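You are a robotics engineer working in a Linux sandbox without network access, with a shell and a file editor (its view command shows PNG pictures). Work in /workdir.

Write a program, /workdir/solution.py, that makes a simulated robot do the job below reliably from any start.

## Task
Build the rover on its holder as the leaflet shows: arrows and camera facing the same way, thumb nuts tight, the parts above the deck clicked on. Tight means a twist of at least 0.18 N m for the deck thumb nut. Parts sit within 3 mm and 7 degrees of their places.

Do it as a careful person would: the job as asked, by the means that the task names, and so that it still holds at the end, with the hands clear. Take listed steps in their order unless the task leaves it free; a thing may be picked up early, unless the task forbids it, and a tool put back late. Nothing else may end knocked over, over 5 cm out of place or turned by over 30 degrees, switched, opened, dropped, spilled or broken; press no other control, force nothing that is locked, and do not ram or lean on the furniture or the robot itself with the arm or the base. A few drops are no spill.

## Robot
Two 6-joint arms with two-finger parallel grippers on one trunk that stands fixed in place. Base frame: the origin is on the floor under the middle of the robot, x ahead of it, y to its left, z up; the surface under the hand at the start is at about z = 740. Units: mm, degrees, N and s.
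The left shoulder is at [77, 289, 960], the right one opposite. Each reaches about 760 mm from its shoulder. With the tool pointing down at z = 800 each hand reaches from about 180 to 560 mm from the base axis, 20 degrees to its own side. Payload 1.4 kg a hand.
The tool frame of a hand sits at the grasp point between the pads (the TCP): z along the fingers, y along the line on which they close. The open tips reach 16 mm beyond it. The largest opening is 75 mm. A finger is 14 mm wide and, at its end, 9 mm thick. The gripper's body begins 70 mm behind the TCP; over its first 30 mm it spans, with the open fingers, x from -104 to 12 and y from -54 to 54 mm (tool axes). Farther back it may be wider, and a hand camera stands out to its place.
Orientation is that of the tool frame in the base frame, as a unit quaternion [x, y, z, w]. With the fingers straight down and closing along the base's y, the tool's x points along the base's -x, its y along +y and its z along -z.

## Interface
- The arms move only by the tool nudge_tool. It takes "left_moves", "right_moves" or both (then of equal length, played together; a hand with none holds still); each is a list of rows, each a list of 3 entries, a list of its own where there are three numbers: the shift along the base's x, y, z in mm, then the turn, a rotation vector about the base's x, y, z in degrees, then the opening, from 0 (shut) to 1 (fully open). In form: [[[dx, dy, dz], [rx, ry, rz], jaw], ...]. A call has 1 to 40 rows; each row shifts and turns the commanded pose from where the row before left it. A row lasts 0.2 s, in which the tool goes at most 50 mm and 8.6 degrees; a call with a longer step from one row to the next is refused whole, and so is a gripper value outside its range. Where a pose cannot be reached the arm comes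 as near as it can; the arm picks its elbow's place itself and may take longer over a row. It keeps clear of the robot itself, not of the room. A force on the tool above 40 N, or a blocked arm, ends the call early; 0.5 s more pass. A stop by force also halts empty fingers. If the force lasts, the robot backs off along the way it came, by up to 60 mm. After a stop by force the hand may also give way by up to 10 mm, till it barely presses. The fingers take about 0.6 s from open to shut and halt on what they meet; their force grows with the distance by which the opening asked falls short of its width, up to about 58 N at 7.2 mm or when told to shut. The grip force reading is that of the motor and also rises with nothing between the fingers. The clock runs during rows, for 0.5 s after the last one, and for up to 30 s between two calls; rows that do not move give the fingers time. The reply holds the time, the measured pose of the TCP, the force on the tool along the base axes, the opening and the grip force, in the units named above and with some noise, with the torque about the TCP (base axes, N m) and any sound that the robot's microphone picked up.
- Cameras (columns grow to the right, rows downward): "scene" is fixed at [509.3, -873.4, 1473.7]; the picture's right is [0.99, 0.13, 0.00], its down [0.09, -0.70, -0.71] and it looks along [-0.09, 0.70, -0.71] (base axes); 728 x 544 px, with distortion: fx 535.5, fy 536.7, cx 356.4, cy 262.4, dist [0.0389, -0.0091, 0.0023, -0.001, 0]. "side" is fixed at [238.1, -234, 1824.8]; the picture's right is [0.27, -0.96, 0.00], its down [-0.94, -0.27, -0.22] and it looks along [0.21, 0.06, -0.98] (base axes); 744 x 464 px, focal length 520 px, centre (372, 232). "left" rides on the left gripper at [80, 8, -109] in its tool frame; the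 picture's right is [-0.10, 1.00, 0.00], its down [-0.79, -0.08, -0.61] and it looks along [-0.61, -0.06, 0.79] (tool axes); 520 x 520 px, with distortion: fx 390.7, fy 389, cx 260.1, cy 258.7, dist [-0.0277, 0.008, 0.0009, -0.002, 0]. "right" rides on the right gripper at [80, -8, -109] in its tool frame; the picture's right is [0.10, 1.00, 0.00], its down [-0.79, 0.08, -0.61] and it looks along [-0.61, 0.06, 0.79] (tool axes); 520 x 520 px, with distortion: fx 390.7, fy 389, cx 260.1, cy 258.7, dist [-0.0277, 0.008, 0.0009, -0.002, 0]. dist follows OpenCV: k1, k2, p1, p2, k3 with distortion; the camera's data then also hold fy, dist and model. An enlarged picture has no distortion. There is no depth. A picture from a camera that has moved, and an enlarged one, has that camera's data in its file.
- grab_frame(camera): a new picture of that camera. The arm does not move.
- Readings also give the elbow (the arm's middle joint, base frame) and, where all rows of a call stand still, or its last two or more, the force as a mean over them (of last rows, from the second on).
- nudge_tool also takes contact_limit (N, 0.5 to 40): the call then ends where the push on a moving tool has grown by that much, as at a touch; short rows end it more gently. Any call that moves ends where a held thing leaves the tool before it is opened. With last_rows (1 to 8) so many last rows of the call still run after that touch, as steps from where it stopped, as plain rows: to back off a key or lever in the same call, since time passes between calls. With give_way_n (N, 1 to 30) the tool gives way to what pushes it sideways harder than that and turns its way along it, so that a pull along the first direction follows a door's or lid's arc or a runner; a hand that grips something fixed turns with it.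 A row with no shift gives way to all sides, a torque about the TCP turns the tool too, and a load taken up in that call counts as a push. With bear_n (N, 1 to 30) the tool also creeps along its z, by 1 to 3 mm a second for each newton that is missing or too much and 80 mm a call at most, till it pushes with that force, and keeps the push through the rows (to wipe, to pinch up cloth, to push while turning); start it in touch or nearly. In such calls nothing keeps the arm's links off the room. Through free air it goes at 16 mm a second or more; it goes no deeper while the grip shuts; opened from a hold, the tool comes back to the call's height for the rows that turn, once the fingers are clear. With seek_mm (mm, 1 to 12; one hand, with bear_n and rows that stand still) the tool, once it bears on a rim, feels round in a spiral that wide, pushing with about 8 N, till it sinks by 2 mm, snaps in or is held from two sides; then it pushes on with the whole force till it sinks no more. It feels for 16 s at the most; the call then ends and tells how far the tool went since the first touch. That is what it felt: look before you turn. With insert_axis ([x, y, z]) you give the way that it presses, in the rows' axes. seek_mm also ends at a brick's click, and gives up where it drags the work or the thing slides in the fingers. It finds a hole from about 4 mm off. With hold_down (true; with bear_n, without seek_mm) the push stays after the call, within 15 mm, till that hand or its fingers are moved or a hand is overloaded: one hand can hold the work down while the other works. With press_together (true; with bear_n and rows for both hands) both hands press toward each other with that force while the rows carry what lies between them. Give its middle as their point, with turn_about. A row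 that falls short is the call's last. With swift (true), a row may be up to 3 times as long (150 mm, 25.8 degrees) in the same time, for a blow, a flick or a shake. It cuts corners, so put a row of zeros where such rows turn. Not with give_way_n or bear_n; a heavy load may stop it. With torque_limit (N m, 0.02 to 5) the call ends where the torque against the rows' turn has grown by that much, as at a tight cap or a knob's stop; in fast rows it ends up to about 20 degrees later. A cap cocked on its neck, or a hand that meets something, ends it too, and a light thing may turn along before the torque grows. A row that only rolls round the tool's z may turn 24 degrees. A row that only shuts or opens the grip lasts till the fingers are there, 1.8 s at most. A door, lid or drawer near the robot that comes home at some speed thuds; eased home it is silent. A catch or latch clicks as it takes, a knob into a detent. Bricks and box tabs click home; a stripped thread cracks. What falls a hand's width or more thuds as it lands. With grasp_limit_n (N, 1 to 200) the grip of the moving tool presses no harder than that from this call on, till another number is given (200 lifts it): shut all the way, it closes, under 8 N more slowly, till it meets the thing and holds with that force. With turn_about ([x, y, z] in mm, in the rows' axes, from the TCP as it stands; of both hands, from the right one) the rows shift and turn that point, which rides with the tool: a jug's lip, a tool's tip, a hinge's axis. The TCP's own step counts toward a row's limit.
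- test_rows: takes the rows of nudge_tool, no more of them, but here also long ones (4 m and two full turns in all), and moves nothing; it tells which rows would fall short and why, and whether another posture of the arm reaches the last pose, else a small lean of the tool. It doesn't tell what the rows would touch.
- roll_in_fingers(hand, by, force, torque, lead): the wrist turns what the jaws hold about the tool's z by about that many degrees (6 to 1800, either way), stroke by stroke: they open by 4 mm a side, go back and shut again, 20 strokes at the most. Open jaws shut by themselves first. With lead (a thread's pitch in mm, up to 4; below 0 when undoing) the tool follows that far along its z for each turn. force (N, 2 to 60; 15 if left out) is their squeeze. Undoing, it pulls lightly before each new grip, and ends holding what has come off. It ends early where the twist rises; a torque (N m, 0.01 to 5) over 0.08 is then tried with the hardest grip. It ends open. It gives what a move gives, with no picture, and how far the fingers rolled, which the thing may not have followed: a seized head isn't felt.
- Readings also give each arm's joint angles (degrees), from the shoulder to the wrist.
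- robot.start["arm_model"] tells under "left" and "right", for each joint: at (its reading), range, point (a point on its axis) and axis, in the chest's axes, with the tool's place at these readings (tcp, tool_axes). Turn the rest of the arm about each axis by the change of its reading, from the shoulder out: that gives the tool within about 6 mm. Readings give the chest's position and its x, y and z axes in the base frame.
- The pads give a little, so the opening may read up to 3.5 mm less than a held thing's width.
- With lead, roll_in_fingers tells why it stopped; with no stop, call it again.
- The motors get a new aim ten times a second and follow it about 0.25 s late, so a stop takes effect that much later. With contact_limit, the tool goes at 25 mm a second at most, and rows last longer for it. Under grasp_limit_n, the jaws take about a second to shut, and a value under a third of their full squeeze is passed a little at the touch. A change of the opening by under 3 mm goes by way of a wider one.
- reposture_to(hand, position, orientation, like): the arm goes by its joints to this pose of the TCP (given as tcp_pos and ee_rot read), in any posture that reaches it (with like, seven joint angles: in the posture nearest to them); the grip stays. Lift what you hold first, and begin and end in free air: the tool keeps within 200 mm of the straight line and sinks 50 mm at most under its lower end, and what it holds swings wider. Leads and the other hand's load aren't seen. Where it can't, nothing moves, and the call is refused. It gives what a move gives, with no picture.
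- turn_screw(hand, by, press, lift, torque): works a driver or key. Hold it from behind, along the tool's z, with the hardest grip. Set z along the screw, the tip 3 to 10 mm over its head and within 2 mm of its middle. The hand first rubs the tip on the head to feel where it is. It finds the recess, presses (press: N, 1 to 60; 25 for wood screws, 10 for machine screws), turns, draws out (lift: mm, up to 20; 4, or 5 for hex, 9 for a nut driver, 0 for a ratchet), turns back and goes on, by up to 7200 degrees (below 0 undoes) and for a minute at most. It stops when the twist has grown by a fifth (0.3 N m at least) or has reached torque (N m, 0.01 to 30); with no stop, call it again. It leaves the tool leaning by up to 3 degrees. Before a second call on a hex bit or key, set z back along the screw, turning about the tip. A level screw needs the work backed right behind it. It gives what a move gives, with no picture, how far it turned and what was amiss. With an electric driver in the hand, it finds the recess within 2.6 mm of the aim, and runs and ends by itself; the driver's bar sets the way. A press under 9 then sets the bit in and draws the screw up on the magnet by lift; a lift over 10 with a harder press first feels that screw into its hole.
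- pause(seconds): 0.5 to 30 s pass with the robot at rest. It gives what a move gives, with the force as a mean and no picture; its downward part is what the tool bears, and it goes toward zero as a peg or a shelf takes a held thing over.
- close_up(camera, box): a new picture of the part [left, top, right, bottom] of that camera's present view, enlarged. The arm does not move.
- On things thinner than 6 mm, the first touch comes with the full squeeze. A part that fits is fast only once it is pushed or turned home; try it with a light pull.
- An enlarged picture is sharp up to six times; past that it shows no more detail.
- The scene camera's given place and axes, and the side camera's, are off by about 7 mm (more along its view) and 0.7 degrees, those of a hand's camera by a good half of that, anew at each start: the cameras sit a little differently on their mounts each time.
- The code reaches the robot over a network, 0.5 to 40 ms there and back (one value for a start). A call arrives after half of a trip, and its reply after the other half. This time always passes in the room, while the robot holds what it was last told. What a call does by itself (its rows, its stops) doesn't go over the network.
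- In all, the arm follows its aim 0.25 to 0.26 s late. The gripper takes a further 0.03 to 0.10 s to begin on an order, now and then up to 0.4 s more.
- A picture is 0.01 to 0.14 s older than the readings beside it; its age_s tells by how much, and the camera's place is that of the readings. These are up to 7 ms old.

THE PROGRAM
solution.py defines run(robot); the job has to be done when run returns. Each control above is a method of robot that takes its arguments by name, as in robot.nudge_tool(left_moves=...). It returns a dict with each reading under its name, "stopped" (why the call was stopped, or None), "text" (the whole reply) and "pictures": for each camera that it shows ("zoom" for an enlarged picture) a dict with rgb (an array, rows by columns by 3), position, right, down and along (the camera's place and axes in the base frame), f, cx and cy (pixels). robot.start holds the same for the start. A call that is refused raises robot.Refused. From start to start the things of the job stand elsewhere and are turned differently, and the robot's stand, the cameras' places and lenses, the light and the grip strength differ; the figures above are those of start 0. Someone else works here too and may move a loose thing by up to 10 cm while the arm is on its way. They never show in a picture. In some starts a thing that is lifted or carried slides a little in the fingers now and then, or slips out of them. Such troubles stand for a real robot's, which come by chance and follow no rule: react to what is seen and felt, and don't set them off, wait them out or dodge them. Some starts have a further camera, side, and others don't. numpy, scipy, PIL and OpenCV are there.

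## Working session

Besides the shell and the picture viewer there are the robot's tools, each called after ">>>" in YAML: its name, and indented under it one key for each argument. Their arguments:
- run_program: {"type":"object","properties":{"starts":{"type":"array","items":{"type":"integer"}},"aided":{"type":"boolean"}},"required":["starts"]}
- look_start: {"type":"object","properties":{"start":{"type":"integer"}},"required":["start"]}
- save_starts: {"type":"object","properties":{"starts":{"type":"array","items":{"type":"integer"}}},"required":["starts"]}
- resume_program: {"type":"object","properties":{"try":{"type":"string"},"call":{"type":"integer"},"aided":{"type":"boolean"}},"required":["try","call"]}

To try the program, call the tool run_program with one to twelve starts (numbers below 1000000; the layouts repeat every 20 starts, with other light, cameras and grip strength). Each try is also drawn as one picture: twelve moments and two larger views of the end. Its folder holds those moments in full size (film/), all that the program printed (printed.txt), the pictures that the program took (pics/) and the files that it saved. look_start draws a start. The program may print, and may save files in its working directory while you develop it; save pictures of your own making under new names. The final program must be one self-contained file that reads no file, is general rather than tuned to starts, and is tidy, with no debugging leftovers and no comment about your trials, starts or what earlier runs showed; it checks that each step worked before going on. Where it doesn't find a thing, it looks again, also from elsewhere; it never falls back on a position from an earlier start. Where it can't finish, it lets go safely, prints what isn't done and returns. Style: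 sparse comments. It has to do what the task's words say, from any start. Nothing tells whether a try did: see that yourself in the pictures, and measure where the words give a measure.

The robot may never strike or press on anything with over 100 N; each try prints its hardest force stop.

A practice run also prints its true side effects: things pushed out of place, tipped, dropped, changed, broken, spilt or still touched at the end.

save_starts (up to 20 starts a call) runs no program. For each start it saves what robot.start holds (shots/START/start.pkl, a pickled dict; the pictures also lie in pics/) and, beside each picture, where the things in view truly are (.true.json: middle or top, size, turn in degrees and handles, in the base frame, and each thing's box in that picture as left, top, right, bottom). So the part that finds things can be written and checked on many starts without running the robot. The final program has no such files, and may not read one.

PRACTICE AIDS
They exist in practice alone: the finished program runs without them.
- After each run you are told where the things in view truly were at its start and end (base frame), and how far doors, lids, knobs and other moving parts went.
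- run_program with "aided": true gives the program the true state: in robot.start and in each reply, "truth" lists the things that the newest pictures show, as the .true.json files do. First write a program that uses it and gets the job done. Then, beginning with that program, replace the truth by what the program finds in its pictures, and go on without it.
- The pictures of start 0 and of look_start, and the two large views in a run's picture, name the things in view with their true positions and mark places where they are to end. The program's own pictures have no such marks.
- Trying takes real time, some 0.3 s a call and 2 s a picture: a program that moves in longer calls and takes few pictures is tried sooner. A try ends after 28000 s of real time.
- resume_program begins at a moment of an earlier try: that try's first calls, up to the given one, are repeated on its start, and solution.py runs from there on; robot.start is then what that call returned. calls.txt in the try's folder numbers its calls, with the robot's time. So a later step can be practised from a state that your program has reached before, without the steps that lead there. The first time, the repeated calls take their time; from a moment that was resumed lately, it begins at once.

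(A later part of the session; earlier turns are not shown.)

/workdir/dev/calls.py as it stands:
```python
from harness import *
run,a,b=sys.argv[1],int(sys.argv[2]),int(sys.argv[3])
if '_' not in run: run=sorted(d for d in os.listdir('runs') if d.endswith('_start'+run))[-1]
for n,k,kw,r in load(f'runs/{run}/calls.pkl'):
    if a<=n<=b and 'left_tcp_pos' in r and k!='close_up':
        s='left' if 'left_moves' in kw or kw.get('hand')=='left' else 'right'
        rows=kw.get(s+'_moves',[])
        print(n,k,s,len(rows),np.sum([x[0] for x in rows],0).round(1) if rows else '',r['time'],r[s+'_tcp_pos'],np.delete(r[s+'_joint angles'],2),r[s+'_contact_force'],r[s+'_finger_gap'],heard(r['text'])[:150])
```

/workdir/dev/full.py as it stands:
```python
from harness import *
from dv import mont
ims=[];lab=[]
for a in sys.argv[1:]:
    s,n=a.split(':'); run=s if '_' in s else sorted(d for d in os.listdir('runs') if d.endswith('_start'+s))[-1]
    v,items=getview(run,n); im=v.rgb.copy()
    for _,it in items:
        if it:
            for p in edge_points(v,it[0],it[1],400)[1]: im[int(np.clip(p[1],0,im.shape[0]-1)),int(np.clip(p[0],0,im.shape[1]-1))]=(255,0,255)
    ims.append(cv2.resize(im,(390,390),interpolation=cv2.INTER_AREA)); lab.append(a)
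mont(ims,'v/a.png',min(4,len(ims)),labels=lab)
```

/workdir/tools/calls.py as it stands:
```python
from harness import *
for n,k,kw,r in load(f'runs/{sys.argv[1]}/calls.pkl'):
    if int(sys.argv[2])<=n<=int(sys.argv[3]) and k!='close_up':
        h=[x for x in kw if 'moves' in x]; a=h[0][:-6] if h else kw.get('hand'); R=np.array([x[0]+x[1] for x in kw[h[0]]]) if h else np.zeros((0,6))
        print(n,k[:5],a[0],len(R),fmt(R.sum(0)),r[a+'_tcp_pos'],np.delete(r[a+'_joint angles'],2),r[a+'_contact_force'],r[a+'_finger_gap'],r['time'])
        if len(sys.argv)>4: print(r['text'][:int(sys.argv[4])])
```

View /workdir/v/a.png

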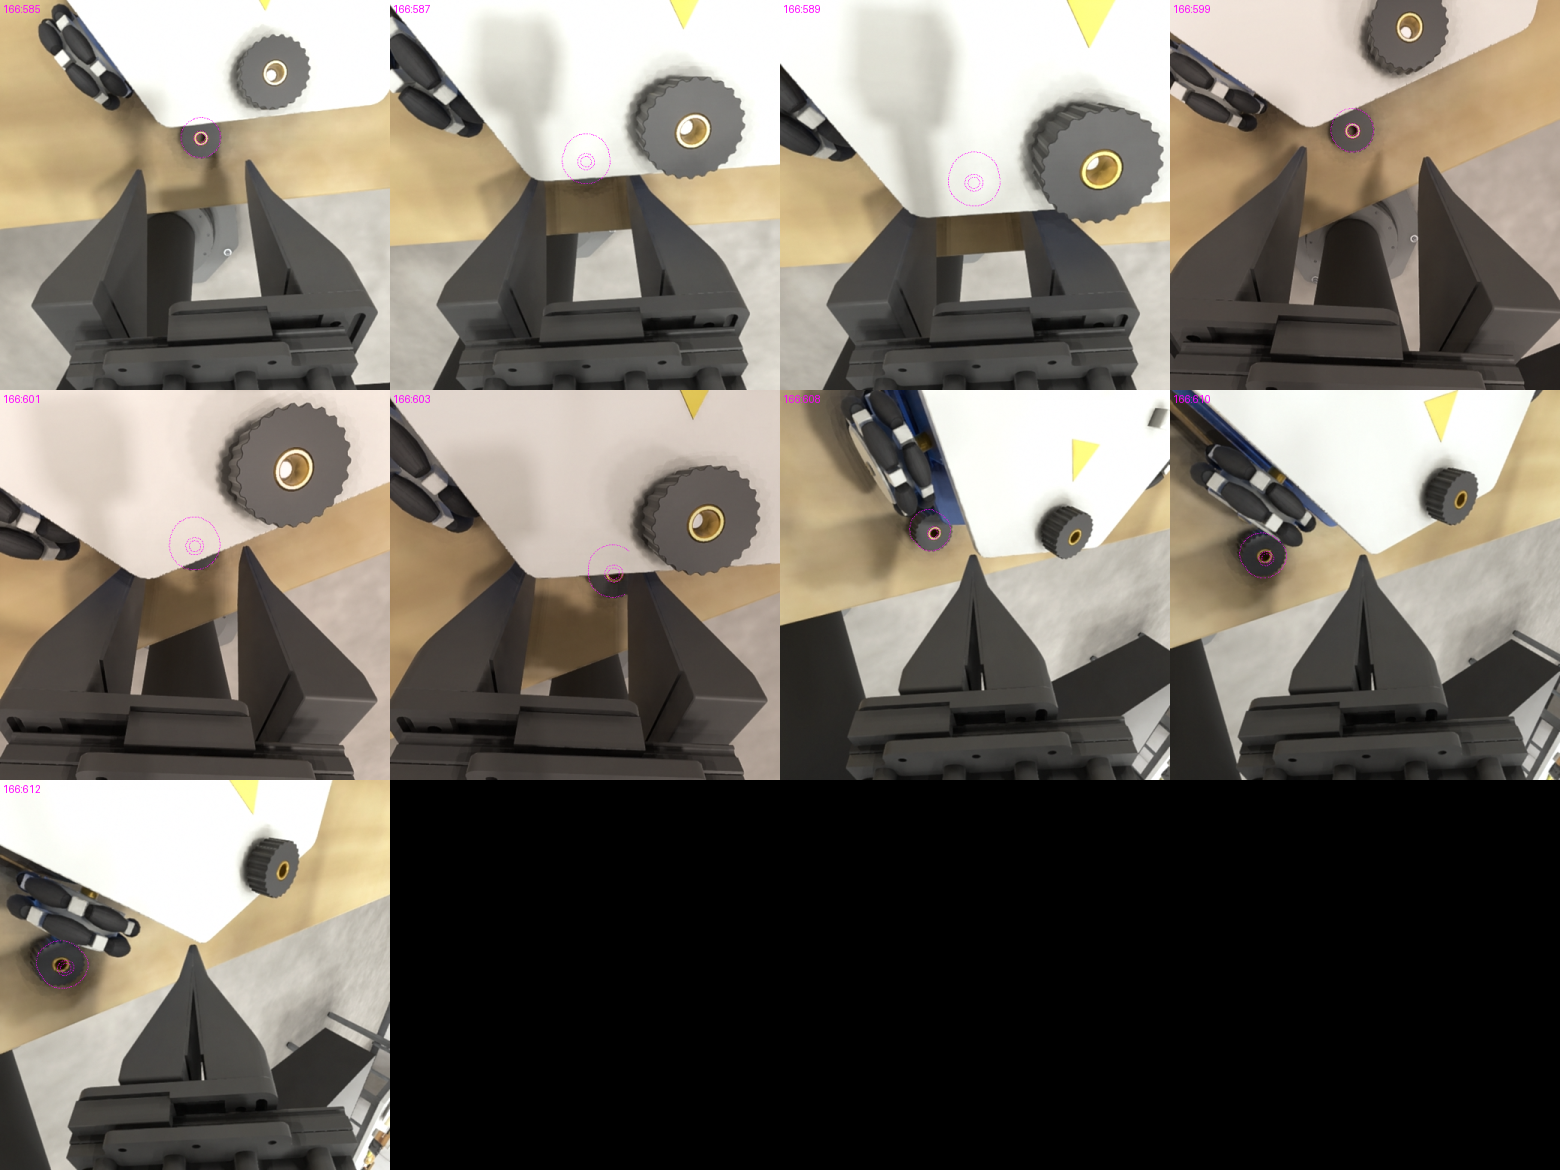

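```bash
cd /workdir; awk '($1>=55 && $1<=67) || $1>=528' runs/038_start177/say.txt | cut -c1-200 | grep -v '   at' | head -60; python3 tools/digest.py 038_start163 038_start170 038_start172 | cut -c1-200
```

```text
59 noticed wheel drive [633.6 133.8 755.3] [-0.0 -0.1 1.0] 0.82 0.95
59 noticed wheel drive [428.4 228.2 743.4] [-0.0 0.3 0.9] 0.77 0.75
59 noticed wheel drive [428.4 335.1 742.6] [-0.0 0.3 0.9] 0.79 0.91
59 noticed battery [495.2 45.1 738.5] [0.0 0.0 1.0] 0.72 0.92
59 noticed mast [436.4 -585.7 740.4] [-0.0 0.0 1.0] 0.79 0.97
59 noticed driver board [610.2 -311.0 739.8] [0.0 -0.0 1.0] 0.62 0.67
59 noticed camera [663.0 -437.3 739.1] [0.0 -0.0 1.0] 0.83 0.93
59 noticed thumb nut [425.2 -20.1 740.2] [-0.0 0.0 1.0] 0.68 0.88
59 noticed stop button [503.9 -586.0 739.2] [0.0 -0.0 1.0] 0.74 0.88
59 noticed thumb nut [638.7 -22.9 739.2] [-0.0 -0.0 1.0] 0.88 0.69
59 noticed thumb nut [362.3 96.9 739.9] [0.0 -0.0 1.0] 0.94 0.85
59 noticed spacer [411.9 117.4 739.5] [0.0 -0.0 1.0] 0.92 0.97
59 noticed spacer [302.1 73.8 739.7] [0.0 -0.0 1.0] 0.88 0.95
59 noticed spacer [366.7 266.8 739.7] [0.0 0.0 1.0] 0.91 1.00
61 == drag thumb nut [425.2 -20.1 747.4] right [38.5 57.7 66.4 57.4 79.1 -67.4] [-80.0 0.0 0.0] 150.20
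63 refit thumb nut [-4.4 5.5 -0.6 0.1 0.0 -0.9] 0.64 0.56 0.27
63 search 0.67 0.55 0.27
63 LOST thumb nut [425.2 -20.1 747.4]
65 hunt thumb nut
65 refit battery [-2.3 2.2 1.1 0.7 -0.2 0.2] 0.78 0.92 0.93
67 hunt thumb nut
67 refit battery [2.5 -5.2 0.4 -0.6 0.9 0.6] 0.82 0.88 1.00
67 refit thumb nut [-0.4 0.8 1.4 -0.1 -0.4 -2.1] 0.89 0.95 1.00
67 refit spacer [3.6 -1.1 -1.4 0.7 -0.4 -3.3] 0.90 1.00 1.00
67 aloft thumb nut [375.0 -7.7 772.4] [-0.2 0.3 0.9] 0.51 0.92 1.00
67 aloft thumb nut [321.6 -66.8 778.5] [-0.8 0.0 0.6] 0.55 0.58 1.00
67 aloft thumb nut [426.7 7.4 784.4] [0.2 -0.3 -1.0] 0.35 0.75 1.00
67 aloft thumb nut [411.4 -4.3 770.5] [-0.3 -0.1 -0.9] 0.72 0.92 1.00
67 == battery [494.5 41.8 751.8] right seat 0 1.27 22.74 22.50 164.90 False
528 tighten -58.49 2.75 [4.0 -30.0 41.0] 26.10
531 == thumb nut [409.1 -4.1 763.7] left seat None 10.57 53.27 33.75 1209.70 False
535 refit thumb nut [13.8 9.8 6.1 1.8 9.9 -4.9] 0.53 0.96 1.00
537 == drag thumb nut [422.5 -10.6 752.4] right [41.6 45.3 90.1 32.3 87.2 -73.6] [-20.7 77.3 0.0] 1235.80
539 refit thumb nut [0.4 0.4 2.7 0.0 0.0 0.0] 0.00 0.00 0.00
541 refit thumb nut [0.4 0.4 2.7 0.0 0.0 0.0] 0.00 0.00 0.00
543 pressed [3.2 5.0 -1.5]
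544 dragged [-29.0 81.1 -14.3] [-20.7 77.3 0.0]
546 refit thumb nut [-2.6 16.9 1.1 0.1 -0.4 -0.3] 0.01 0.20 0.10
546 search 0.43 0.66 0.15
546 LOST thumb nut [416.7 5.6 752.4]
548 hunt thumb nut
548 aloft thumb nut [391.7 -66.1 866.3] [-1.0 0.1 0.3] 0.81 0.76 1.00
548 == thumb nut [388.3 -60.1 868.2] right seat 2 3.52 54.55 22.50 1257.20 False
550 refit thumb nut [0.0 0.1 0.0 -0.0 -0.0 0.0] 0.00 0.00 1.00
550 search 0.14 0.22 1.00
550 LOST thumb nut [388.3 -60.1 868.2]
552 hunt thumb nut
552 aloft thumb nut [386.8 -31.7 824.5] [-1.0 -0.0 -0.2] 0.78 0.87 1.00
552 == thumb nut [390.4 -37.9 823.3] right seat None 6.79 2.81 7.50 1268.40 False
555 refit thumb nut [-2.1 7.8 -15.0 -7.6 1.4 -4.8] 0.47 0.78 1.00
555 search 0.39 0.89 1.00
555 LOST thumb nut [390.4 -37.9 823.3]
557 hunt thumb nut
557 noticed thumb nut [426.9 -17.3 754.3] [0.1 -0.1 -1.0] 0.73 0.89
559 == drag thumb nut [427.3 -17.0 747.1] left [28.5 48.9 121.8 -47.1 63.5 44.1] [-69.3 40.0 0.0] 1300.70
561 refit thumb nut [-0.7 -1.1 -3.5 1.5 -10.6 2.2] 0.72 0.98 1.00
563 refit thumb nut [-0.5 -0.1 1.3 1.7 -0.9 -1.6] 0.65 0.98 1.00
565 pressed [0.7 1.1 4.5]
566 dragged [-87.5 52.4 -13.5] [-69.3 40.0 0.0]
568 refit thumb nut [24.7 20.2 -0.4 -15.6 0.8 15.2] 0.57 0.93 0.84
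##### 038_start163
59 t115 battery r s0 c0.4 1/0: LOST ?
65 t159 battery r s0 c0.4 0/0:gg<stopped in row 1 (right hand> C-1 hhhv
85 t194 battery r s0 c0.4 0/0:gg C-1 hhv
103 t224 battery r s0 c1.1 0/0:gg<stopped in row 1 (right hand> C-1 hvrrrrvh!
126 t260 drive r s0 c1.0 18/0:ggg C-1 hvrrh!
148 t292 drive r s1 c2.0 11/30:ggg C-0 hvh!
167 t319 drive l sN c3.0 2/35:ggg C-0 hv
187 t355 drive r s2 c0.5 12/8:gg<stopped in row 1 (right hand> C-1 hvrrrrvrrrrrrrrvh!
222 t419 spacer r s0 c0.2 1/0:ggg C-2 hvvvvvh!
246 t463 spacer r s1 c0.2 2/0:ggg C-2 hvvvvvh!
270 t502 spacer l sN c3.7 46/45:gg C-2 hv
288 t535 spacer r s2 c0.2 0/0:ggg C-1 hvvvrrrrvvh! I
322 t595 deck r s0 c0.3 0/0:gg C-1 hvvh!
342 t632 nut r s0 c0.4 0/0:ggggg
357 t652 nut r s0 c0.5 1/0:gg C-2 hvvvrrrp1ooooooooTt
428 t883 nut r s2 c1.1 10/15:g
433 t895 nut r s2 c1.1 11/15:g
440 t911 drag nut l: LOST ?
451 t932 nut r s1 c0.4 0/0:ggggg
467 t958 nut r s2 c1.1 10/15:ggg C-2 hvvvp1oooooooooTttttttttttttt
554 t1239 nut l sN c1.2 0/0:gg C-2 hv
571 t1272 nut r s1 c0.4 0/0:gg C-1 hvvvrrrrp0oooooooooTtttttttttttt
661 t1550 button r sN c8.7 57/58:ggg C-2 hv
679 t1590 button r s0 c0.4 0/0:gg C-1 hvvvvvvvvvvvvvvvvvvvvvvvvvhvvvvvvvvvv*vh!
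736 t1691 board r s0 c0.7 8/8:ggg C-2 hvvvrrrrvrrrrvvhvvv*h!
775 t1758 mast r s0 c0.6 16/15:ggg C-1 hvvvrrrv*h!
802 t1804 camera r s0 c2.1 31/30:gggg C1 hvvv*h! I
##### 038_start170
59 t116 battery r s0 c0.4 0/0:gg<stopped in row 1 (right hand> C-1 hvh!
79 t175 drive r s1 c1.2 28/8:gg C-1 hvh!
96 t201 drive l sN c2.0 20/19:ggg C-1 hv
116 t232 drive r s2 c0.5 12/8:ggg C-0 hvh!
137 t268 drive l sN c2.8 27/27:ggg C-1 hv
157 t299 drive r s0 c1.4 27/8:gg C-0 hvh!
176 t331 spacer r s0 c0.2 1/0:gg C-2 hvvvvvh!
198 t370 spacer r s1 c0.5 8/8:gg C-1 hvvvvvh!
220 t408 spacer l s2 c1.7 30/30:gg C-1 hvvvrrrrvvrvp7p9p7p8p7p8vhvvvrrrrrrrrp7vhvvvrrrrvvrvh! I
301 t539 deck r s0 c0.3 0/0:gg C-1 hvvh!
323 t589 nut l sN c1.1 0/0:gg C-1 hv
341 t619 nut r s0 c0.4 0/0:gggg C-1 hvvvrrrrrp0oooooooooTtttt
428 t879 nut l sN c1.4 0/0: LOST ?
434 t893 nut l sN c1.1 0/0:ggg C-1 hv
451 t926 nut r s1 c0.4 0/0:gggg C-2 hvvvp0oooooooooTtttttttt
539 t1180 drag nut l:
548 t1197 nut l sN c6.7 53/52:gg
555 t1212 nut l sN c7.6 53/52:gg
563 t1223 nut l sN c8.2 53/52:gg
570 t1235 drag nut l:
579 t1252 nut l sN c5.5 46/45:gggg
591 t1269 nut l sN c7.2 48/49:ggg C-2 hv
608 t1295 nut r s2 c1.6 15/15:gg C-2  LOST <stopped in row 1 (right hand>?
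623 t1316 nut r s2 c1.5 15/15:gg C-2 hvvvp1oooooooTttttoTttttoTttttTtttt
716 t1584 button r sN c2.7 37/38:ggg<stopped in row 1 (right hand> C-0 hv
734 t1613 button r s0 c0.4 0/0:ggg C-1 hvvvvvvvvvvvvvvvvvvvvvvvvvhvvvvvvvvvvvvvvvvvv*h!
801 t1733 board r s0 c1.5 23/22:gg C-2 hvvvrrrrvrrrrvvhvvvrrrrrrrrvhvvv*h!
852 t1820 mast r sN c5.5 60/60:gg C-1 hv
868 t1858 mast r s0 c0.0 0/0:gg C-1 hvvvrrrrrv*h!
895 t1910 camera r sN c1.0 15/15:ggg C-1 hv
913 t1939 camera r s0 c0.1 8/8:ggg<stopped in row 1 (right hand> C-1 h<stopped in row 25 (right han> LOST ?
931 t1974 camera r s0 c0.3 6/8:gg C-1 hvv*vh! I
##### 038_start172
61 t150 drag board r:
70 t168 aside board r:ggg C-2 hv
88 t204 battery r s0 c2.0 30/30:ggg C-1 hvh!
108 t239 drive l s1 c1.9 19/0:gg C0 hvh!
127 t275 drive l sN c2.7 29/11:gg<stopped in row 1 (left hand)> C-1 hv
144 t305 drive r s2 c1.0 19/0:ggg
155 t324 drive r s2 c1.7 27/8:ggg C-1 hvh!
174 t353 drive l sN c3.0 37/18:gggg C-1 hv
196 t391 drive r s0 c1.4 27/8:gg C-1 hvh!
216 t426 spacer r s0 c0.4 8/8:gg C-2 hvvvrrrvvh!
242 t475 spacer l s2 c1.6 30/30:ggggg C-2 hvvvrvvrvp5p8p8p8p8p9vhvvvvvh!
301 t564 spacer l sN c2.4 38/38:ggg C-2 hv
319 t600 spacer r s1 c0.2 0/0:gg C-2 hvvvvvh! I
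345 t647 deck r s0 c0.3 1/0:ggg C-1 hvvh!
367 t684 nut r s0 c0.4 0/0:gggg C-1 hvvvp1oooooooooTttttttt
450 t937 nut r s1 c0.4 0/0:ggg C-2 hvvvp1oooooooooTttttttttttt
535 t1194 nut l sN c2.5 0/0: LOST ?
541 t1206 nut l sN c2.6 0/0:gg C-1 hv
556 t1234 nut r s2 c1.8 15/15:gg C-1 hvvvrrrrrrp1ooooooooTttttoTttttoTttttTttt
662 t1517 button r s0 c0.4 0/0:gg C-0 hvvvvvvvvvvvvvvvvvvvvvvvvvhvvvvvvvvvvvvv*h!
722 t1626 board r s0 c0.4 0/0:gg C-2 hvv*vh!
743 t1667 mast r s0 c0.0 1/0:ggg C-1 hvvvrrrrrv*h!
772 t1716 camera r sN c5.6 59/60:gggg<stopped in row 1 (right hand> C-2 hv
793 t1748 camera r s0 c0.2 8/8:gg C-2 hvvvrrr*h! I
```

```bash
cd /workdir; ./py dev/full.py 177:63 177:65 177:67 177:535 177:561 177:563 177:565 177:568 2>&1 | tail -3; ./py dev/calls.py 163 68 74 | cut -c1-250; grep -h "stopped" runs/038_start1{63,70,72}/say.txt | cut -c1-330
```

```text
68 nudge_tool right 9 [ -8.1  -9.  -48.2] 167.1 [367.5, -35.4, 780.9] [36.8 45.6 87.2 44.6 89.4 36.7] [-1.0, 0.5, 0.3] 49.1 
70 nudge_tool right 8 [ -0.    0.2 -17.6] 169.4 [368.7, -34.7, 763.7] [36.8 47.1 88.8 40.7 89.5 36.3] [0.5, 0.9, 1.9] 49.1 
72 nudge_tool right 1 [0. 0. 0.] 170.8 [367.3, -35.3, 763.2] [36.8 47.1 89.  40.7 89.4 36.3] [0.2, 0.3, 0.2] 45.0 stopped in row 1 (right hand): the held thing left the tool; the commanded pose is now the measured one
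73 reposture_to right 0  171.6 [367.3, -34.9, 763.5] [36.9 47.1 89.  40.7 89.5 36.3] [1.4, 0.8, -1.1] 30.7 
74 nudge_tool right 1 [0. 0. 0.] 173.0 [366.9, -35.1, 763.5] [36.9 47.1 89.  40.7 89.4 36.3] [0.2, -1.3, 1.0] 30.8 
72 nudge_tool TEXT stopped in row 1 (right hand): the held thing left the tool; the commanded pose is now the measured one
110 nudge_tool TEXT stopped in row 1 (right hand): the held thing left the tool; the commanded pose is now the measured one
197 nudge_tool TEXT stopped in row 1 (right hand): the held thing left the tool; the commanded pose is now the measured one
423 nudge_tool TEXT stopped in row 5 (right hand): the torque grew by the amount asked; the commanded pose is now the measured one
537 nudge_tool TEXT stopped in row 33 (right hand): the torque grew by the amount asked; the commanded pose is now the measured one
645 nudge_tool TEXT stopped in row 8 (right hand): the torque grew by the amount asked; the commanded pose is now the measured one
68 nudge_tool TEXT stopped in row 1 (right hand): the held thing left the tool; the commanded pose is now the measured one
420 nudge_tool TEXT stopped in row 36 (right hand): the torque grew by the amount asked; the commanded pose is now the measured one
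525 nudge_tool TEXT stopped in row 10 (right hand): the torque grew by the amount asked; the commanded pose is now the measured one
621 nudge_tool TEXT stopped in row 1 (right hand): the held thing left the tool; the commanded pose is now the measured one
678 nudge_tool TEXT stopped in row 6 (right hand): the torque grew by the amount asked; the commanded pose is now the measured one
690 nudge_tool TEXT stopped in row 5 (right hand): the torque grew by the amount asked; the commanded pose is now the measured one
702 nudge_tool TEXT stopped in row 4 (right hand): the torque grew by the amount asked; the commanded pose is now the measured one
708 nudge_tool TEXT stopped in row 36 (right hand): the torque grew by the amount asked; the commanded pose is now the measured one
725 nudge_tool TEXT stopped in row 1 (right hand): the held thing left the tool; the commanded pose is now the measured one
922 nudge_tool TEXT stopped in row 1 (right hand): the held thing left the tool; the commanded pose is now the measured one
928 nudge_tool TEXT stopped in row 25 (right hand): the held thing left the tool; the commanded pose is now the measured one
135 nudge_tool TEXT stopped in row 1 (left hand): the held thing left the tool; the commanded pose is now the measured one
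439 nudge_tool TEXT stopped in row 4 (right hand): the torque grew by the amount asked; the commanded pose is now the measured one
520 nudge_tool TEXT stopped in row 7 (right hand): the torque grew by the amount asked; the commanded pose is now the measured one
625 nudge_tool TEXT stopped in row 4 (right hand): the torque grew by the amount asked; the commanded pose is now the measured one
637 nudge_tool TEXT stopped in row 4 (right hand): the torque grew by the amount asked; the commanded pose is now the measured one
649 nudge_tool TEXT stopped in row 4 (right hand): the torque grew by the amount asked; the commanded pose is now the measured one
655 nudge_tool TEXT stopped in row 33 (right hand): the torque grew by the amount asked; the commanded pose is now the measured one
784 nudge_tool TEXT stopped in row 1 (right hand): the held thing left the tool; the commanded pose is now the measured one
```

View /workdir/v/a.png

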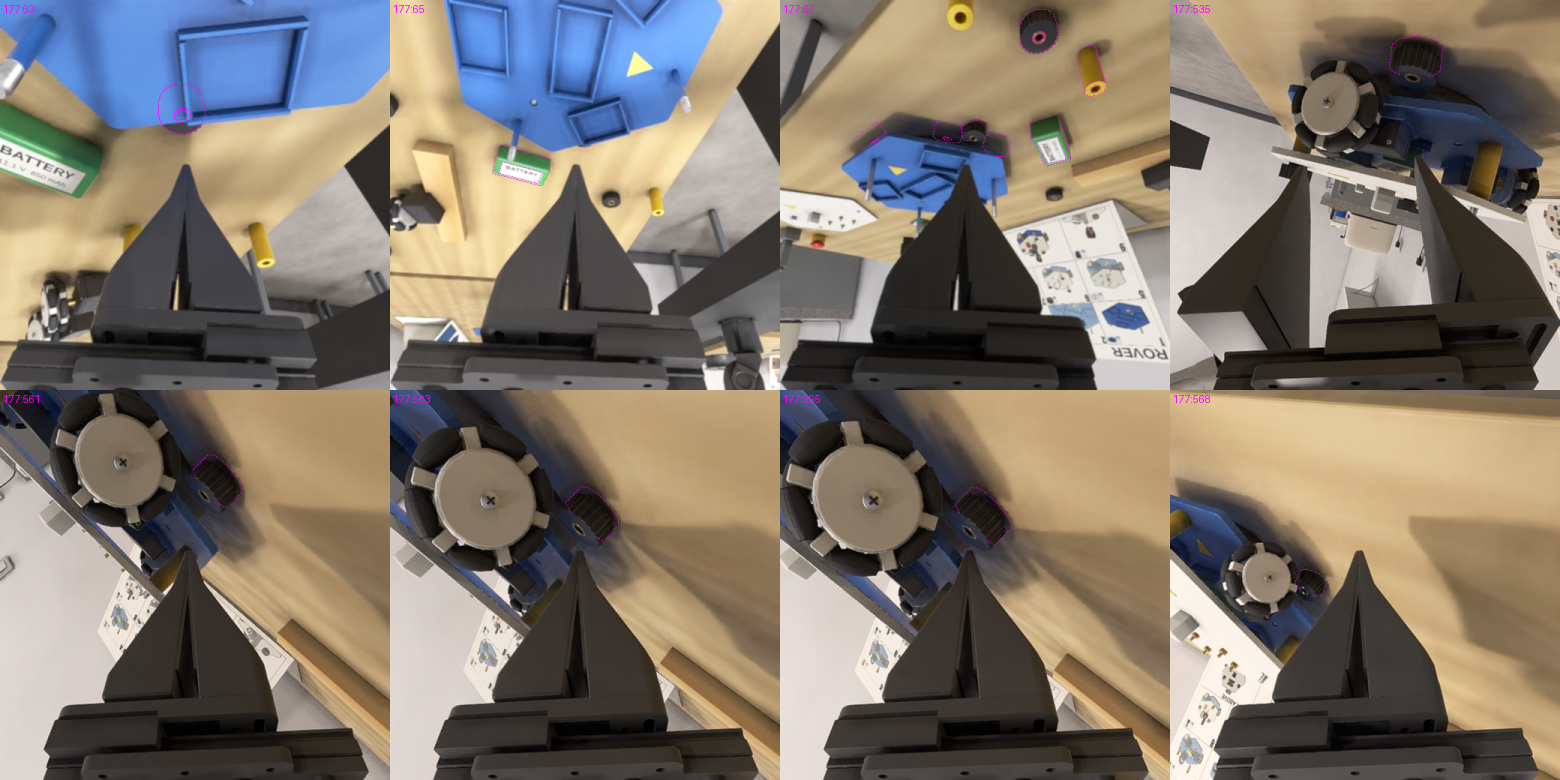

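```bash
cd /workdir; f(){ awk -v a=$2 -v b=$3 '$1>=a && $1<=b' runs/038_start$1/say.txt | cut -c1-150; echo; }; f 163 59 102 | grep -v refit; f 163 342 357; f 163 428 467;  f 170 539 623 | grep -v '   at'
```

```text
59 noticed camera [505.2 387.1 740.4] [-0.0 -0.0 1.0] 0.56 0.95
59 noticed wheel drive [602.7 -261.5 746.7] [0.0 0.3 0.9] 0.79 0.96
59 noticed wheel drive [462.5 10.9 746.4] [-0.0 0.3 0.9] 0.69 0.67
59 noticed wheel drive [547.6 182.7 752.3] [-0.5 0.0 0.9] 0.80 0.95
59 noticed mast [552.2 -557.2 739.5] [-0.0 -0.0 1.0] 0.80 0.94
59 noticed battery [308.4 -82.2 738.3] [0.0 0.0 1.0] 0.94 0.95
59 noticed driver board [577.1 -360.4 739.8] [-0.0 0.0 1.0] 0.62 0.74
59 noticed camera [501.3 -721.7 739.8] [-0.0 0.0 1.0] 0.83 0.96
59 noticed spacer [688.2 71.7 739.4] [0.0 0.0 1.0] 0.72 0.98
59 noticed spacer [351.4 36.1 739.2] [0.0 -0.0 1.0] 0.79 0.97
59 noticed thumb nut [338.7 128.0 739.5] [0.0 0.0 1.0] 0.91 0.86
59 noticed stop button [747.6 -562.9 739.8] [-0.0 0.0 1.0] 0.55 0.77
59 noticed thumb nut [519.6 282.6 739.5] [-0.0 -0.0 1.0] 0.83 0.67
59 noticed thumb nut [268.7 150.0 740.1] [0.0 -0.0 1.0] 0.93 0.86
59 noticed spacer [270.4 -12.2 739.6] [0.0 -0.0 1.0] 0.73 0.95
59 == battery [308.4 -82.3 750.3] right seat 0 0.38 0.73 0.00 115.10 False
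63 search 0.11 0.26 0.87
63 LOST battery [308.4 -82.3 750.3]
65 hunt battery
65 noticed battery [368.0 -41.1 739.5] [0.0 0.0 1.0] 0.88 0.89
65 == battery [368.0 -41.2 751.5] right seat 0 0.38 0.40 0.00 159.30 False
69 at grasp [-1.0 0.8 17.6 -0.3 -0.5 -0.6] 0.76 0.97
71 at grasp [0.3 0.3 0.2 -0.3 0.5 -0.1] 0.73 0.97
72 nudge_tool TEXT stopped in row 1 (right hand): the held thing left the tool; the commanded pose is now the measured one
74 closed -1.20
77 hold [0.3 0.1 -3.3 -0.1 1.4 0.0] 0.81 0.83 0.98
79 hold [-0.7 -0.1 3.0 -0.0 0.7 0.2] 0.73 0.97 0.98
81 hold [-0.7 -0.0 3.0 -0.0 0.7 0.2] 0.73 0.98 0.98
82    at [1.0 2.5 1.5 0.7 0.0 0.2]
85 == battery [361.0 -37.5 752.0] right seat 0 0.38 0.00 0.00 193.80 False
89 at grasp [-0.6 0.2 17.7 -0.6 -0.7 -0.4] 0.76 0.97
91 at grasp [-0.1 -0.3 -0.6 -0.5 0.7 -0.1] 0.73 0.97
93 closed -0.90
97 hold [0.7 -0.1 -5.1 -0.0 1.0 -0.1] 0.79 0.86 0.98
99 hold [-0.5 -0.0 -2.6 -0.1 0.7 0.2] 0.71 0.97 0.98
100    at [0.9 0.6 1.7 0.3 -0.1 -0.1]

342 == thumb nut [268.7 150.0 747.3] right seat 0 0.39 0.26 0.00 631.80 False
345 refit thumb nut [1.9 1.8 4.4 0.3 0.1 0.2] 0.99 0.97 1.00
345 refit thumb nut [4.2 0.6 2.2 -0.5 -1.0 1.9] 0.77 0.96 0.88
347 at grasp [-3.0 -0.1 21.6 0.5 -1.2 0.1] 0.39 0.98
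349 at grasp [-0.6 -0.3 5.1 0.8 -1.5 0.3] 0.42 0.99
351 at grasp [-0.4 -0.5 4.8 0.7 -1.4 0.2] 0.50 0.98
353 at grasp [-0.7 -0.6 5.2 0.8 -1.3 -0.0] 0.53 0.98
355 at grasp [-1.3 -0.8 6.0 0.4 -0.9 -0.1] 0.50 0.99
357 == thumb nut [342.8 128.8 749.0] right seat 0 0.45 1.26 0.00 652.30 False

428 == thumb nut [266.9 153.4 750.3] right seat 2 1.09 10.43 15.00 882.70 False
430 refit thumb nut [3.2 3.0 2.2 1.4 -0.0 0.5] 0.75 0.96 1.00
432 at grasp [4.6 -0.7 22.8 -0.2 0.7 0.3] 0.34 0.94
433 == thumb nut [270.4 156.0 752.2] right seat 2 1.11 11.41 15.00 894.70 False
435 refit thumb nut [-1.8 -0.8 -0.0 1.4 0.1 1.2] 0.94 0.96 1.00
437 at grasp [-0.5 0.0 18.5 -0.9 -1.0 0.1] 0.35 0.97
440 == drag thumb nut [268.6 155.3 752.2] left [46.0 24.3 131.2 24.8 101.8 -36.1] [69.3 -40.0 0.0] 910.60
442 refit thumb nut [1.3 -6.8 -3.4 0.6 0.1 -1.0] 0.87 0.96 0.76
444 refit thumb nut [0.3 0.3 1.0 0.4 -0.3 1.1] 0.93 0.99 0.62
446 pressed [-0.1 -0.5 2.0]
447 dragged [75.9 -47.4 -2.8] [69.3 -40.0 0.0]
449 refit thumb nut [12.4 -14.3 -3.1 0.0 -0.0 -0.0] 0.00 0.00 0.63
449 search 0.00 0.00 0.16
449 LOST thumb nut [345.3 101.0 750.1]
451 hunt thumb nut
451 noticed thumb nut [275.5 145.9 740.2] [0.0 -0.0 1.0] 0.92 0.91
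451 == thumb nut [275.4 145.9 747.4] right seat 1 0.38 0.13 0.00 932.20 False
455 refit thumb nut [0.6 2.4 4.0 0.3 0.2 0.5] 0.98 0.97 1.00
457 at grasp [-1.4 2.2 19.7 0.6 -0.9 -0.0] 0.43 0.98
459 at grasp [-1.0 -0.4 5.1 1.0 -1.6 0.1] 0.44 0.98
461 at grasp [-0.6 -0.7 5.1 0.7 -1.5 0.3] 0.53 0.99
463 at grasp [-1.3 -0.8 5.9 0.3 -1.2 0.2] 0.50 0.99
465 at grasp [-1.5 -0.8 6.0 0.2 -0.8 -0.0] 0.51 0.99
467 == thumb nut [277.9 144.5 748.3] right seat 2 1.12 9.82 15.00 958.40 False

539 == drag thumb nut [773.4 155.7 747.0] left [10.9 88.2 38.1 -2.7 99.4 94.7] [-80.0 0.0 0.0] 1179.90
541 refit thumb nut [-6.8 -0.1 0.9 0.6 -0.3 -1.0] 0.91 0.95 1.00
543 refit thumb nut [0.8 -0.8 -0.4 -0.1 0.2 1.6] 0.92 0.95 1.00
545 pressed [1.4 -0.7 -2.1]
546 dragged [-88.9 1.5 -15.8] [-80.0 0.0 0.0]
548 refit thumb nut [-18.3 1.7 -0.1 0.0 0.0 -0.9] 0.09 0.38 1.00
548 search 0.90 0.95 1.00
548 == thumb nut [714.3 155.6 748.5] left seat None 6.67 53.04 52.50 1196.90 False
550 refit thumb nut [-0.1 1.3 -0.1 -0.1 0.3 1.9] 0.95 0.95 1.00
552 at grasp [21.7 0.0 13.3 0.2 0.3 0.0] 0.86 0.96
554 at grasp [7.9 1.3 1.4 0.0 1.1 0.3] 0.00 0.00
555 == thumb nut [714.5 156.8 747.5] left seat None 7.62 53.25 52.50 1211.70 False
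558 refit thumb nut [0.5 0.5 0.6 -0.3 0.2 -0.9] 0.94 0.95 1.00
560 at grasp [17.1 0.6 11.6 -0.1 0.1 0.5] 0.88 0.95
562 at grasp [3.6 0.2 1.3 -0.2 0.2 0.3] 0.00 0.00
563 == thumb nut [714.2 155.9 747.5] left seat None 8.22 53.09 52.50 1223.30 False
565 refit thumb nut [0.6 0.9 0.4 -0.2 0.0 0.3] 0.92 0.95 1.00
567 at grasp [22.8 0.9 11.8 -0.1 0.7 0.4] 0.86 0.96
569 at grasp [-2.9 -0.2 -0.3 0.1 -0.5 0.0] 0.00 0.00
570 == drag thumb nut [714.0 157.5 747.6] left [14.6 78.2 44.2 9.8 101.6 38.3] [-56.6 56.6 0.0] 1234.60
572 refit thumb nut [-0.4 -1.1 0.7 0.1 0.2 -3.5] 0.91 0.95 1.00
574 refit thumb nut [0.3 0.5 0.1 0.1 0.0 -3.2] 0.86 0.96 1.00
576 pressed [2.8 0.3 0.6]
577 dragged [-68.2 59.1 -17.6] [-56.6 56.6 0.0]
579 refit thumb nut [-14.0 16.6 0.1 -0.2 -0.0 0.2] 0.93 0.94 1.00
579 == thumb nut [688.5 187.0 748.6] left seat None 5.45 45.53 45.00 1252.40 False
582 refit thumb nut [-1.6 -1.0 0.4 -0.0 0.1 1.0] 0.97 0.95 1.00
584 at grasp [6.8 -0.7 10.7 -0.3 -0.0 -0.6] 0.83 0.95
586 at grasp [-2.9 -0.2 0.5 -0.2 -0.6 -0.5] 0.80 0.70
588 at grasp [0.4 6.0 1.1 -0.7 -0.1 0.7] 0.75 0.89
590 at grasp [-0.8 5.2 0.9 -0.7 3.5 0.6] 0.24 0.46
591 == thumb nut [687.2 192.4 744.6] left seat None 7.20 48.03 48.75 1269.00 False
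593 refit thumb nut [1.3 -5.7 4.2 -0.8 -0.2 2.4] 0.95 0.95 1.00
595 at grasp [4.1 2.1 10.6 -0.7 -1.2 -0.0] 0.82 0.96
597 at grasp [-2.8 0.1 -0.2 -0.1 -0.9 -0.3] 0.63 0.92
599 at grasp [-0.8 0.2 0.7 -1.2 -3.0 0.6] 0.48 0.86
601 closed -1.80
604 hold [0.1 -0.0 1.3 0.0 -3.6 -0.0] 0.58 0.87 0.93
608 == thumb nut [387.0 55.0 747.2] right seat 2 1.63 15.00 15.00 1295.40 False
613 refit thumb nut [-2.0 2.6 2.7 0.1 -0.8 1.4] 1.00 0.96 1.00
615 at grasp [4.8 1.5 18.9 -0.2 -1.0 -0.4] 0.97 0.98
617 at grasp [1.8 1.0 0.3 -0.2 0.1 -0.5] 0.95 0.98
619 closed -1.70
620 LOST thumb nut [385.2 54.0 784.3]
621 nudge_tool TEXT stopped in row 1 (right hand): the held thing left the tool; the commanded pose is now the measured one
623 hunt thumb nut
623 noticed thumb nut [384.9 55.0 742.2] [0.0 0.0 1.0] 1.00 0.96
623 == thumb nut [384.8 54.9 749.4] right seat 2 1.48 14.73 15.00 1316.50 False
```

```bash
cd /workdir; f(){ awk -v a=$2 -v b=$3 '$1>=a && $1<=b' runs/038_start$1/say.txt | cut -c1-110; echo; }; f 172 668 722 | sed 's/   at//' | awk '{printf "%s | ", $0} NR%3==0{print ""}'; f 170 745 801 | sed 's/   at//' | awk 'NR<9||NR>29' | awk '{printf "%s | ", $0} NR%3==0{print ""}'; f 163 690 736 | sed 's/   at//' | awk 'NR<9||NR>27' | awk '{printf "%s | ", $0} NR%3==0{print ""}'
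```

```text
668 at grasp [-1.1 0.0 1.6 0.0 0.7 0.1] 0.54 0.95 | 670 closed -0.40 | 674 hold [0.8 0.1 -2.3 -0.0 -0.5 -0.0] 0.80 0.91 0.96 | 
674 base [-0.6 -1.0 2.0 0.2 -0.1 -0.7] 0.71 0.65 | 675  [-0.5 -0.8 8.5 0.3 -0.2 0.1] | 675 gauge 1.18 [-0.3 0.5 -0.8] | 
676  [-1.1 0.6 26.0 -0.2 0.2 0.2] | 677  [-0.1 1.2 9.4 0.2 0.2 -0.3] | 678  [0.8 -0.5 8.8 0.3 0.0 -0.2] | 
679  [1.8 -0.8 9.1 0.6 0.2 -0.3] | 680  [1.8 0.2 8.8 1.1 0.4 -0.2] | 681  [3.6 -2.3 9.1 1.3 -0.1 -0.5] | 
682  [3.2 -0.7 8.8 1.5 0.2 0.1] | 683  [3.2 -0.6 9.2 1.2 0.0 -0.2] | 684  [3.1 -0.8 8.9 1.5 0.5 0.2] | 
685  [3.4 -1.2 8.8 1.4 0.5 0.3] | 686  [3.1 -1.3 8.9 1.3 0.5 -0.2] | 687  [3.5 -1.4 9.0 1.2 0.5 -0.0] | 
688  [3.7 -1.2 9.1 1.3 0.7 0.3] | 689  [4.0 -1.2 9.3 1.0 0.6 -0.1] | 690  [3.3 -1.5 9.0 1.1 1.0 0.3] | 
691  [3.3 -2.1 9.1 0.9 0.9 -0.2] | 692  [2.8 -2.4 8.9 0.8 1.2 0.0] | 693  [3.0 -2.4 9.1 0.6 0.7 -0.1] | 
694  [2.2 -1.6 9.0 0.6 0.9 0.3] | 695  [1.4 -2.5 9.0 0.3 1.0 0.1] | 696  [0.9 -2.4 9.1 0.3 0.9 -0.0] | 
697  [0.7 -2.2 8.9 0.1 0.9 0.2] | 698  [0.7 -2.0 8.9 0.2 0.6 -0.0] | 700  [-0.5 1.6 31.8 -0.4 -0.3 0.1] | 
703 hold [1.1 0.1 -2.8 0.1 -0.4 -0.0] 0.86 0.90 0.96 | 703 base [-0.4 -0.9 1.8 0.2 -0.1 -0.7] 0.75 0.62 | 704  [-0.2 0.7 9.1 0.4 -0.0 0.1] | 
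704 gauge 0.57 [-0.3 0.5 -0.8] | 705  [0.3 -0.2 24.4 0.3 -0.4 -0.0] | 706  [-0.7 0.4 9.5 0.3 -0.2 0.1] | 
707  [0.6 -0.4 8.6 0.3 -0.2 0.0] | 708  [2.0 -0.4 8.8 0.6 -0.2 -0.5] | 709  [1.5 -0.3 8.4 0.9 0.0 -0.5] | 
710  [1.5 -0.4 8.4 1.0 0.0 -0.5] | 711  [1.7 -1.3 8.5 1.3 -0.2 -0.5] | 712  [1.4 -0.5 8.3 1.0 -0.2 -0.2] | 
713  [1.2 -0.4 8.1 1.1 -0.1 -0.2] | 714  [1.5 -0.4 8.1 0.9 -0.1 -0.2] | 715  [1.2 -0.3 7.5 0.9 0.0 -0.5] | 
716  [1.4 -0.2 1.6 0.6 -0.3 -0.2] | 717 nudge_tool TEXT heard: snap | 719 hold [1.1 0.1 -2.7 -0.1 0.0 -0.0] 0.86 0.92 0.95 | 
719 base [-2.7 -1.2 -0.0 0.2 0.2 -0.7] 0.65 0.46 | 719 seated [0.6 0.3 0.2 0.3 -1.1 -45.2] | 722 == driver board [337.2 -642.1 749.0] right seat 0 0.42 0.00 0.00 1626.30 False | 
 | 747 hold [1.5 0.1 -3.1 -0.2 -0.1 0.0] 0.90 0.89 0.97 | 747 base [-0.2 -1.0 2.2 0.2 0.2 -0.7] 0.74 0.66 | 748  [0.5 -0.4 9.2 1.0 0.2 0.5] | 
748 gauge 0.45 [-0.3 0.4 -0.8] | 749  [-1.5 1.2 24.0 -0.1 0.0 0.2] | 750  [0.5 0.7 9.7 0.1 0.3 -0.1] | 
751  [0.9 -0.7 9.1 0.3 0.5 -0.2] | 752  [1.8 -0.5 9.0 0.4 0.7 -0.3] | 776 base [-0.0 -0.8 2.3 0.1 -0.0 -0.6] 0.73 0.63 | 
777  [-0.1 1.2 9.2 -0.6 0.6 0.1] | 777 gauge 0.52 [-0.3 0.5 -0.8] | 778  [1.2 -0.6 23.2 -0.3 0.2 -0.2] | 
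779  [1.8 -1.5 8.9 0.2 0.3 -0.2] | 780  [0.2 0.1 8.1 0.4 0.3 -0.0] | 781  [-0.5 -0.2 8.4 0.4 0.3 -0.3] | 
782  [-1.0 0.3 8.3 0.2 0.4 -0.1] | 783  [-1.1 0.0 8.6 0.6 0.6 -0.3] | 784  [-1.4 -0.0 8.4 0.2 0.6 0.2] | 
785  [-1.5 -0.1 8.5 0.2 0.6 -0.3] | 786  [-1.0 0.1 8.8 0.2 0.3 -0.0] | 787  [-1.3 0.1 8.7 0.1 0.2 0.0] | 
788  [-1.3 -0.2 8.6 0.1 0.3 -0.3] | 789  [-1.3 -0.2 8.5 0.1 0.2 -0.3] | 790  [-1.4 -0.1 8.5 0.0 0.1 -0.3] | 
791  [-1.7 -0.4 8.2 -0.0 0.2 0.1] | 792  [-1.8 -0.2 8.0 -0.1 0.2 0.0] | 793  [-1.9 -0.2 7.9 -0.1 0.2 0.0] | 
794  [-2.0 0.1 6.3 0.0 0.0 -0.2] | 795 nudge_tool TEXT heard: snap | 795 eased 0.46 | 
798 hold [1.4 0.1 -3.0 -0.1 -0.0 -0.0] 0.91 0.91 0.97 | 798 base [-0.6 -0.8 0.1 -0.1 0.2 -0.8] 0.87 0.49 | 798 seated [0.2 0.5 0.9 0.4 -0.2 -70.3] | 
801 == driver board [609.2 -206.5 748.7] right seat 0 1.53 22.58 22.50 1733.20 False |  | 690 hold [0.8 -0.0 -2.0 0.2 0.0 0.0] 0.88 0.93 0.97 | 690 base [-1.3 1.8 2.2 0.2 -0.4 -0.5] 0.82 0.66 | 691  [1.3 -0.5 9.0 -0.8 0.1 -0.1] | 
691 gauge 0.69 [-0.2 0.5 -0.9] | 692  [-0.3 0.6 26.3 0.2 0.1 0.4] | 693  [0.6 -0.2 9.8 -0.2 -0.2 -0.2] | 
694  [0.3 -0.4 9.0 -0.5 -0.1 -0.0] | 695  [2.3 -2.4 9.4 -1.1 0.0 -0.5] | 716  [-0.9 0.7 33.1 0.0 0.5 -0.0] | 
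719 hold [0.9 -0.0 -2.1 0.2 0.1 0.0] 0.88 0.93 0.97 | 719 base [-1.5 1.6 2.7 0.2 -0.4 -0.6] 0.82 0.62 | 720  [0.4 -0.2 8.6 0.0 -0.4 -0.0] | 
720 gauge 1.12 [-0.2 0.5 -0.8] | 721  [-0.0 -0.8 23.8 -0.0 0.2 -0.2] | 722  [0.4 -0.4 9.6 -0.2 -0.2 -0.1] | 
723  [-0.1 -0.9 8.4 -0.4 -0.0 -0.2] | 724  [-0.2 -0.4 8.5 -0.4 -0.1 -1.2] | 725  [-0.3 -0.6 8.4 -0.6 -0.4 -0.5] | 
726  [-0.2 -0.6 8.6 -0.9 0.1 -1.0] | 727  [-0.2 -0.4 8.3 -0.9 -0.2 -0.1] | 728  [-0.5 -0.5 8.1 -0.7 -0.1 -0.4] | 
729  [-0.2 -0.3 3.1 -0.2 0.3 -0.7] | 730 nudge_tool TEXT heard: snap | 730  [-0.2 -1.3 1.0 -0.4 0.1 -0.1] | 
733 hold [0.5 0.0 -1.6 -0.2 -0.3 0.0] 0.80 0.89 0.97 | 733 base [-1.7 2.9 0.9 -0.1 -0.4 -0.4] 0.68 0.46 | 733 seated [0.5 -0.1 -0.3 0.7 0.2 -30.8] | 
736 == driver board [570.8 -356.6 749.4] right seat 0 0.70 7.60 7.50 1690.90 False |  | 
```

```bash
cd /workdir; ./py dev/full.py 163:345 163:349 163:355 163:449 170:552 170:554 170:586 170:590 2>&1 | tail -3; ./py dev/calls.py 163 344 356 | cut -c1-200;  ./py dev/calls.py 170 551 554 | cut -c1-200
```

```text
344 nudge_tool right 18 [-141.2  393.3  -72.1] 638.3 [267.9, 164.3, 822.9] [ 60.9  56.3  57.6  64.2  89.3 104.6] [-0.4, -0.3, 0.6] 53.8 
346 nudge_tool right 9 [ -2.5  -2.  -49.6] 641.0 [268.3, 166.5, 779.9] [ 61.   59.4  61.7  56.5  89.5 104.3] [0.2, -0.2, 1.9] 44.2 
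348 nudge_tool right 8 [  4.1  -4.  -22.4] 643.3 [270.1, 164.7, 763.4] [ 61.   61.3  61.8  55.1  90.3 104.3] [0.8, -0.3, 5.1] 44.2 
350 nudge_tool right 5 [1.3 1.9 1.2] 645.0 [269.8, 164.6, 763.5] [ 61.3  62.4  59.4  57.5  91.2 104.9] [-2.6, -5.4, 4.4] 44.2 
352 nudge_tool right 5 [-0.2 -0.8 -0.1] 646.6 [269.3, 164.7, 763.9] [ 61.6  63.2  57.6  59.2  91.8 105.4] [-1.9, -5.3, 3.0] 44.0 
354 nudge_tool right 5 [0.6 1.2 1.1] 648.3 [269.6, 165.7, 764.2] [ 61.9  64.5  54.7  61.8  92.6 105.8] [-1.2, -2.5, 3.9] 44.0 
356 nudge_tool right 5 [-0.4 -1.8 -1.3] 650.0 [269.3, 165.3, 764.1] [ 62.   65.3  53.1  63.2  93.  105.7] [-2.4, -4.9, 4.8] 44.0 
551 nudge_tool left 9 [ -1.1  -0.8 -42.3] 1207.1 [722.9, 145.0, 776.0] [ 15.9  78.2  37.7  13.8 103.6   8.7] [-4.2, 0.6, 1.2] 44.7 
553 nudge_tool left 9 [  0.8   3.3 -19.3] 1209.5 [724.5, 145.3, 757.7] [ 15.8  80.3  38.2  10.4 103.6   8.8] [-3.0, 0.9, 0.0] 44.7 
```

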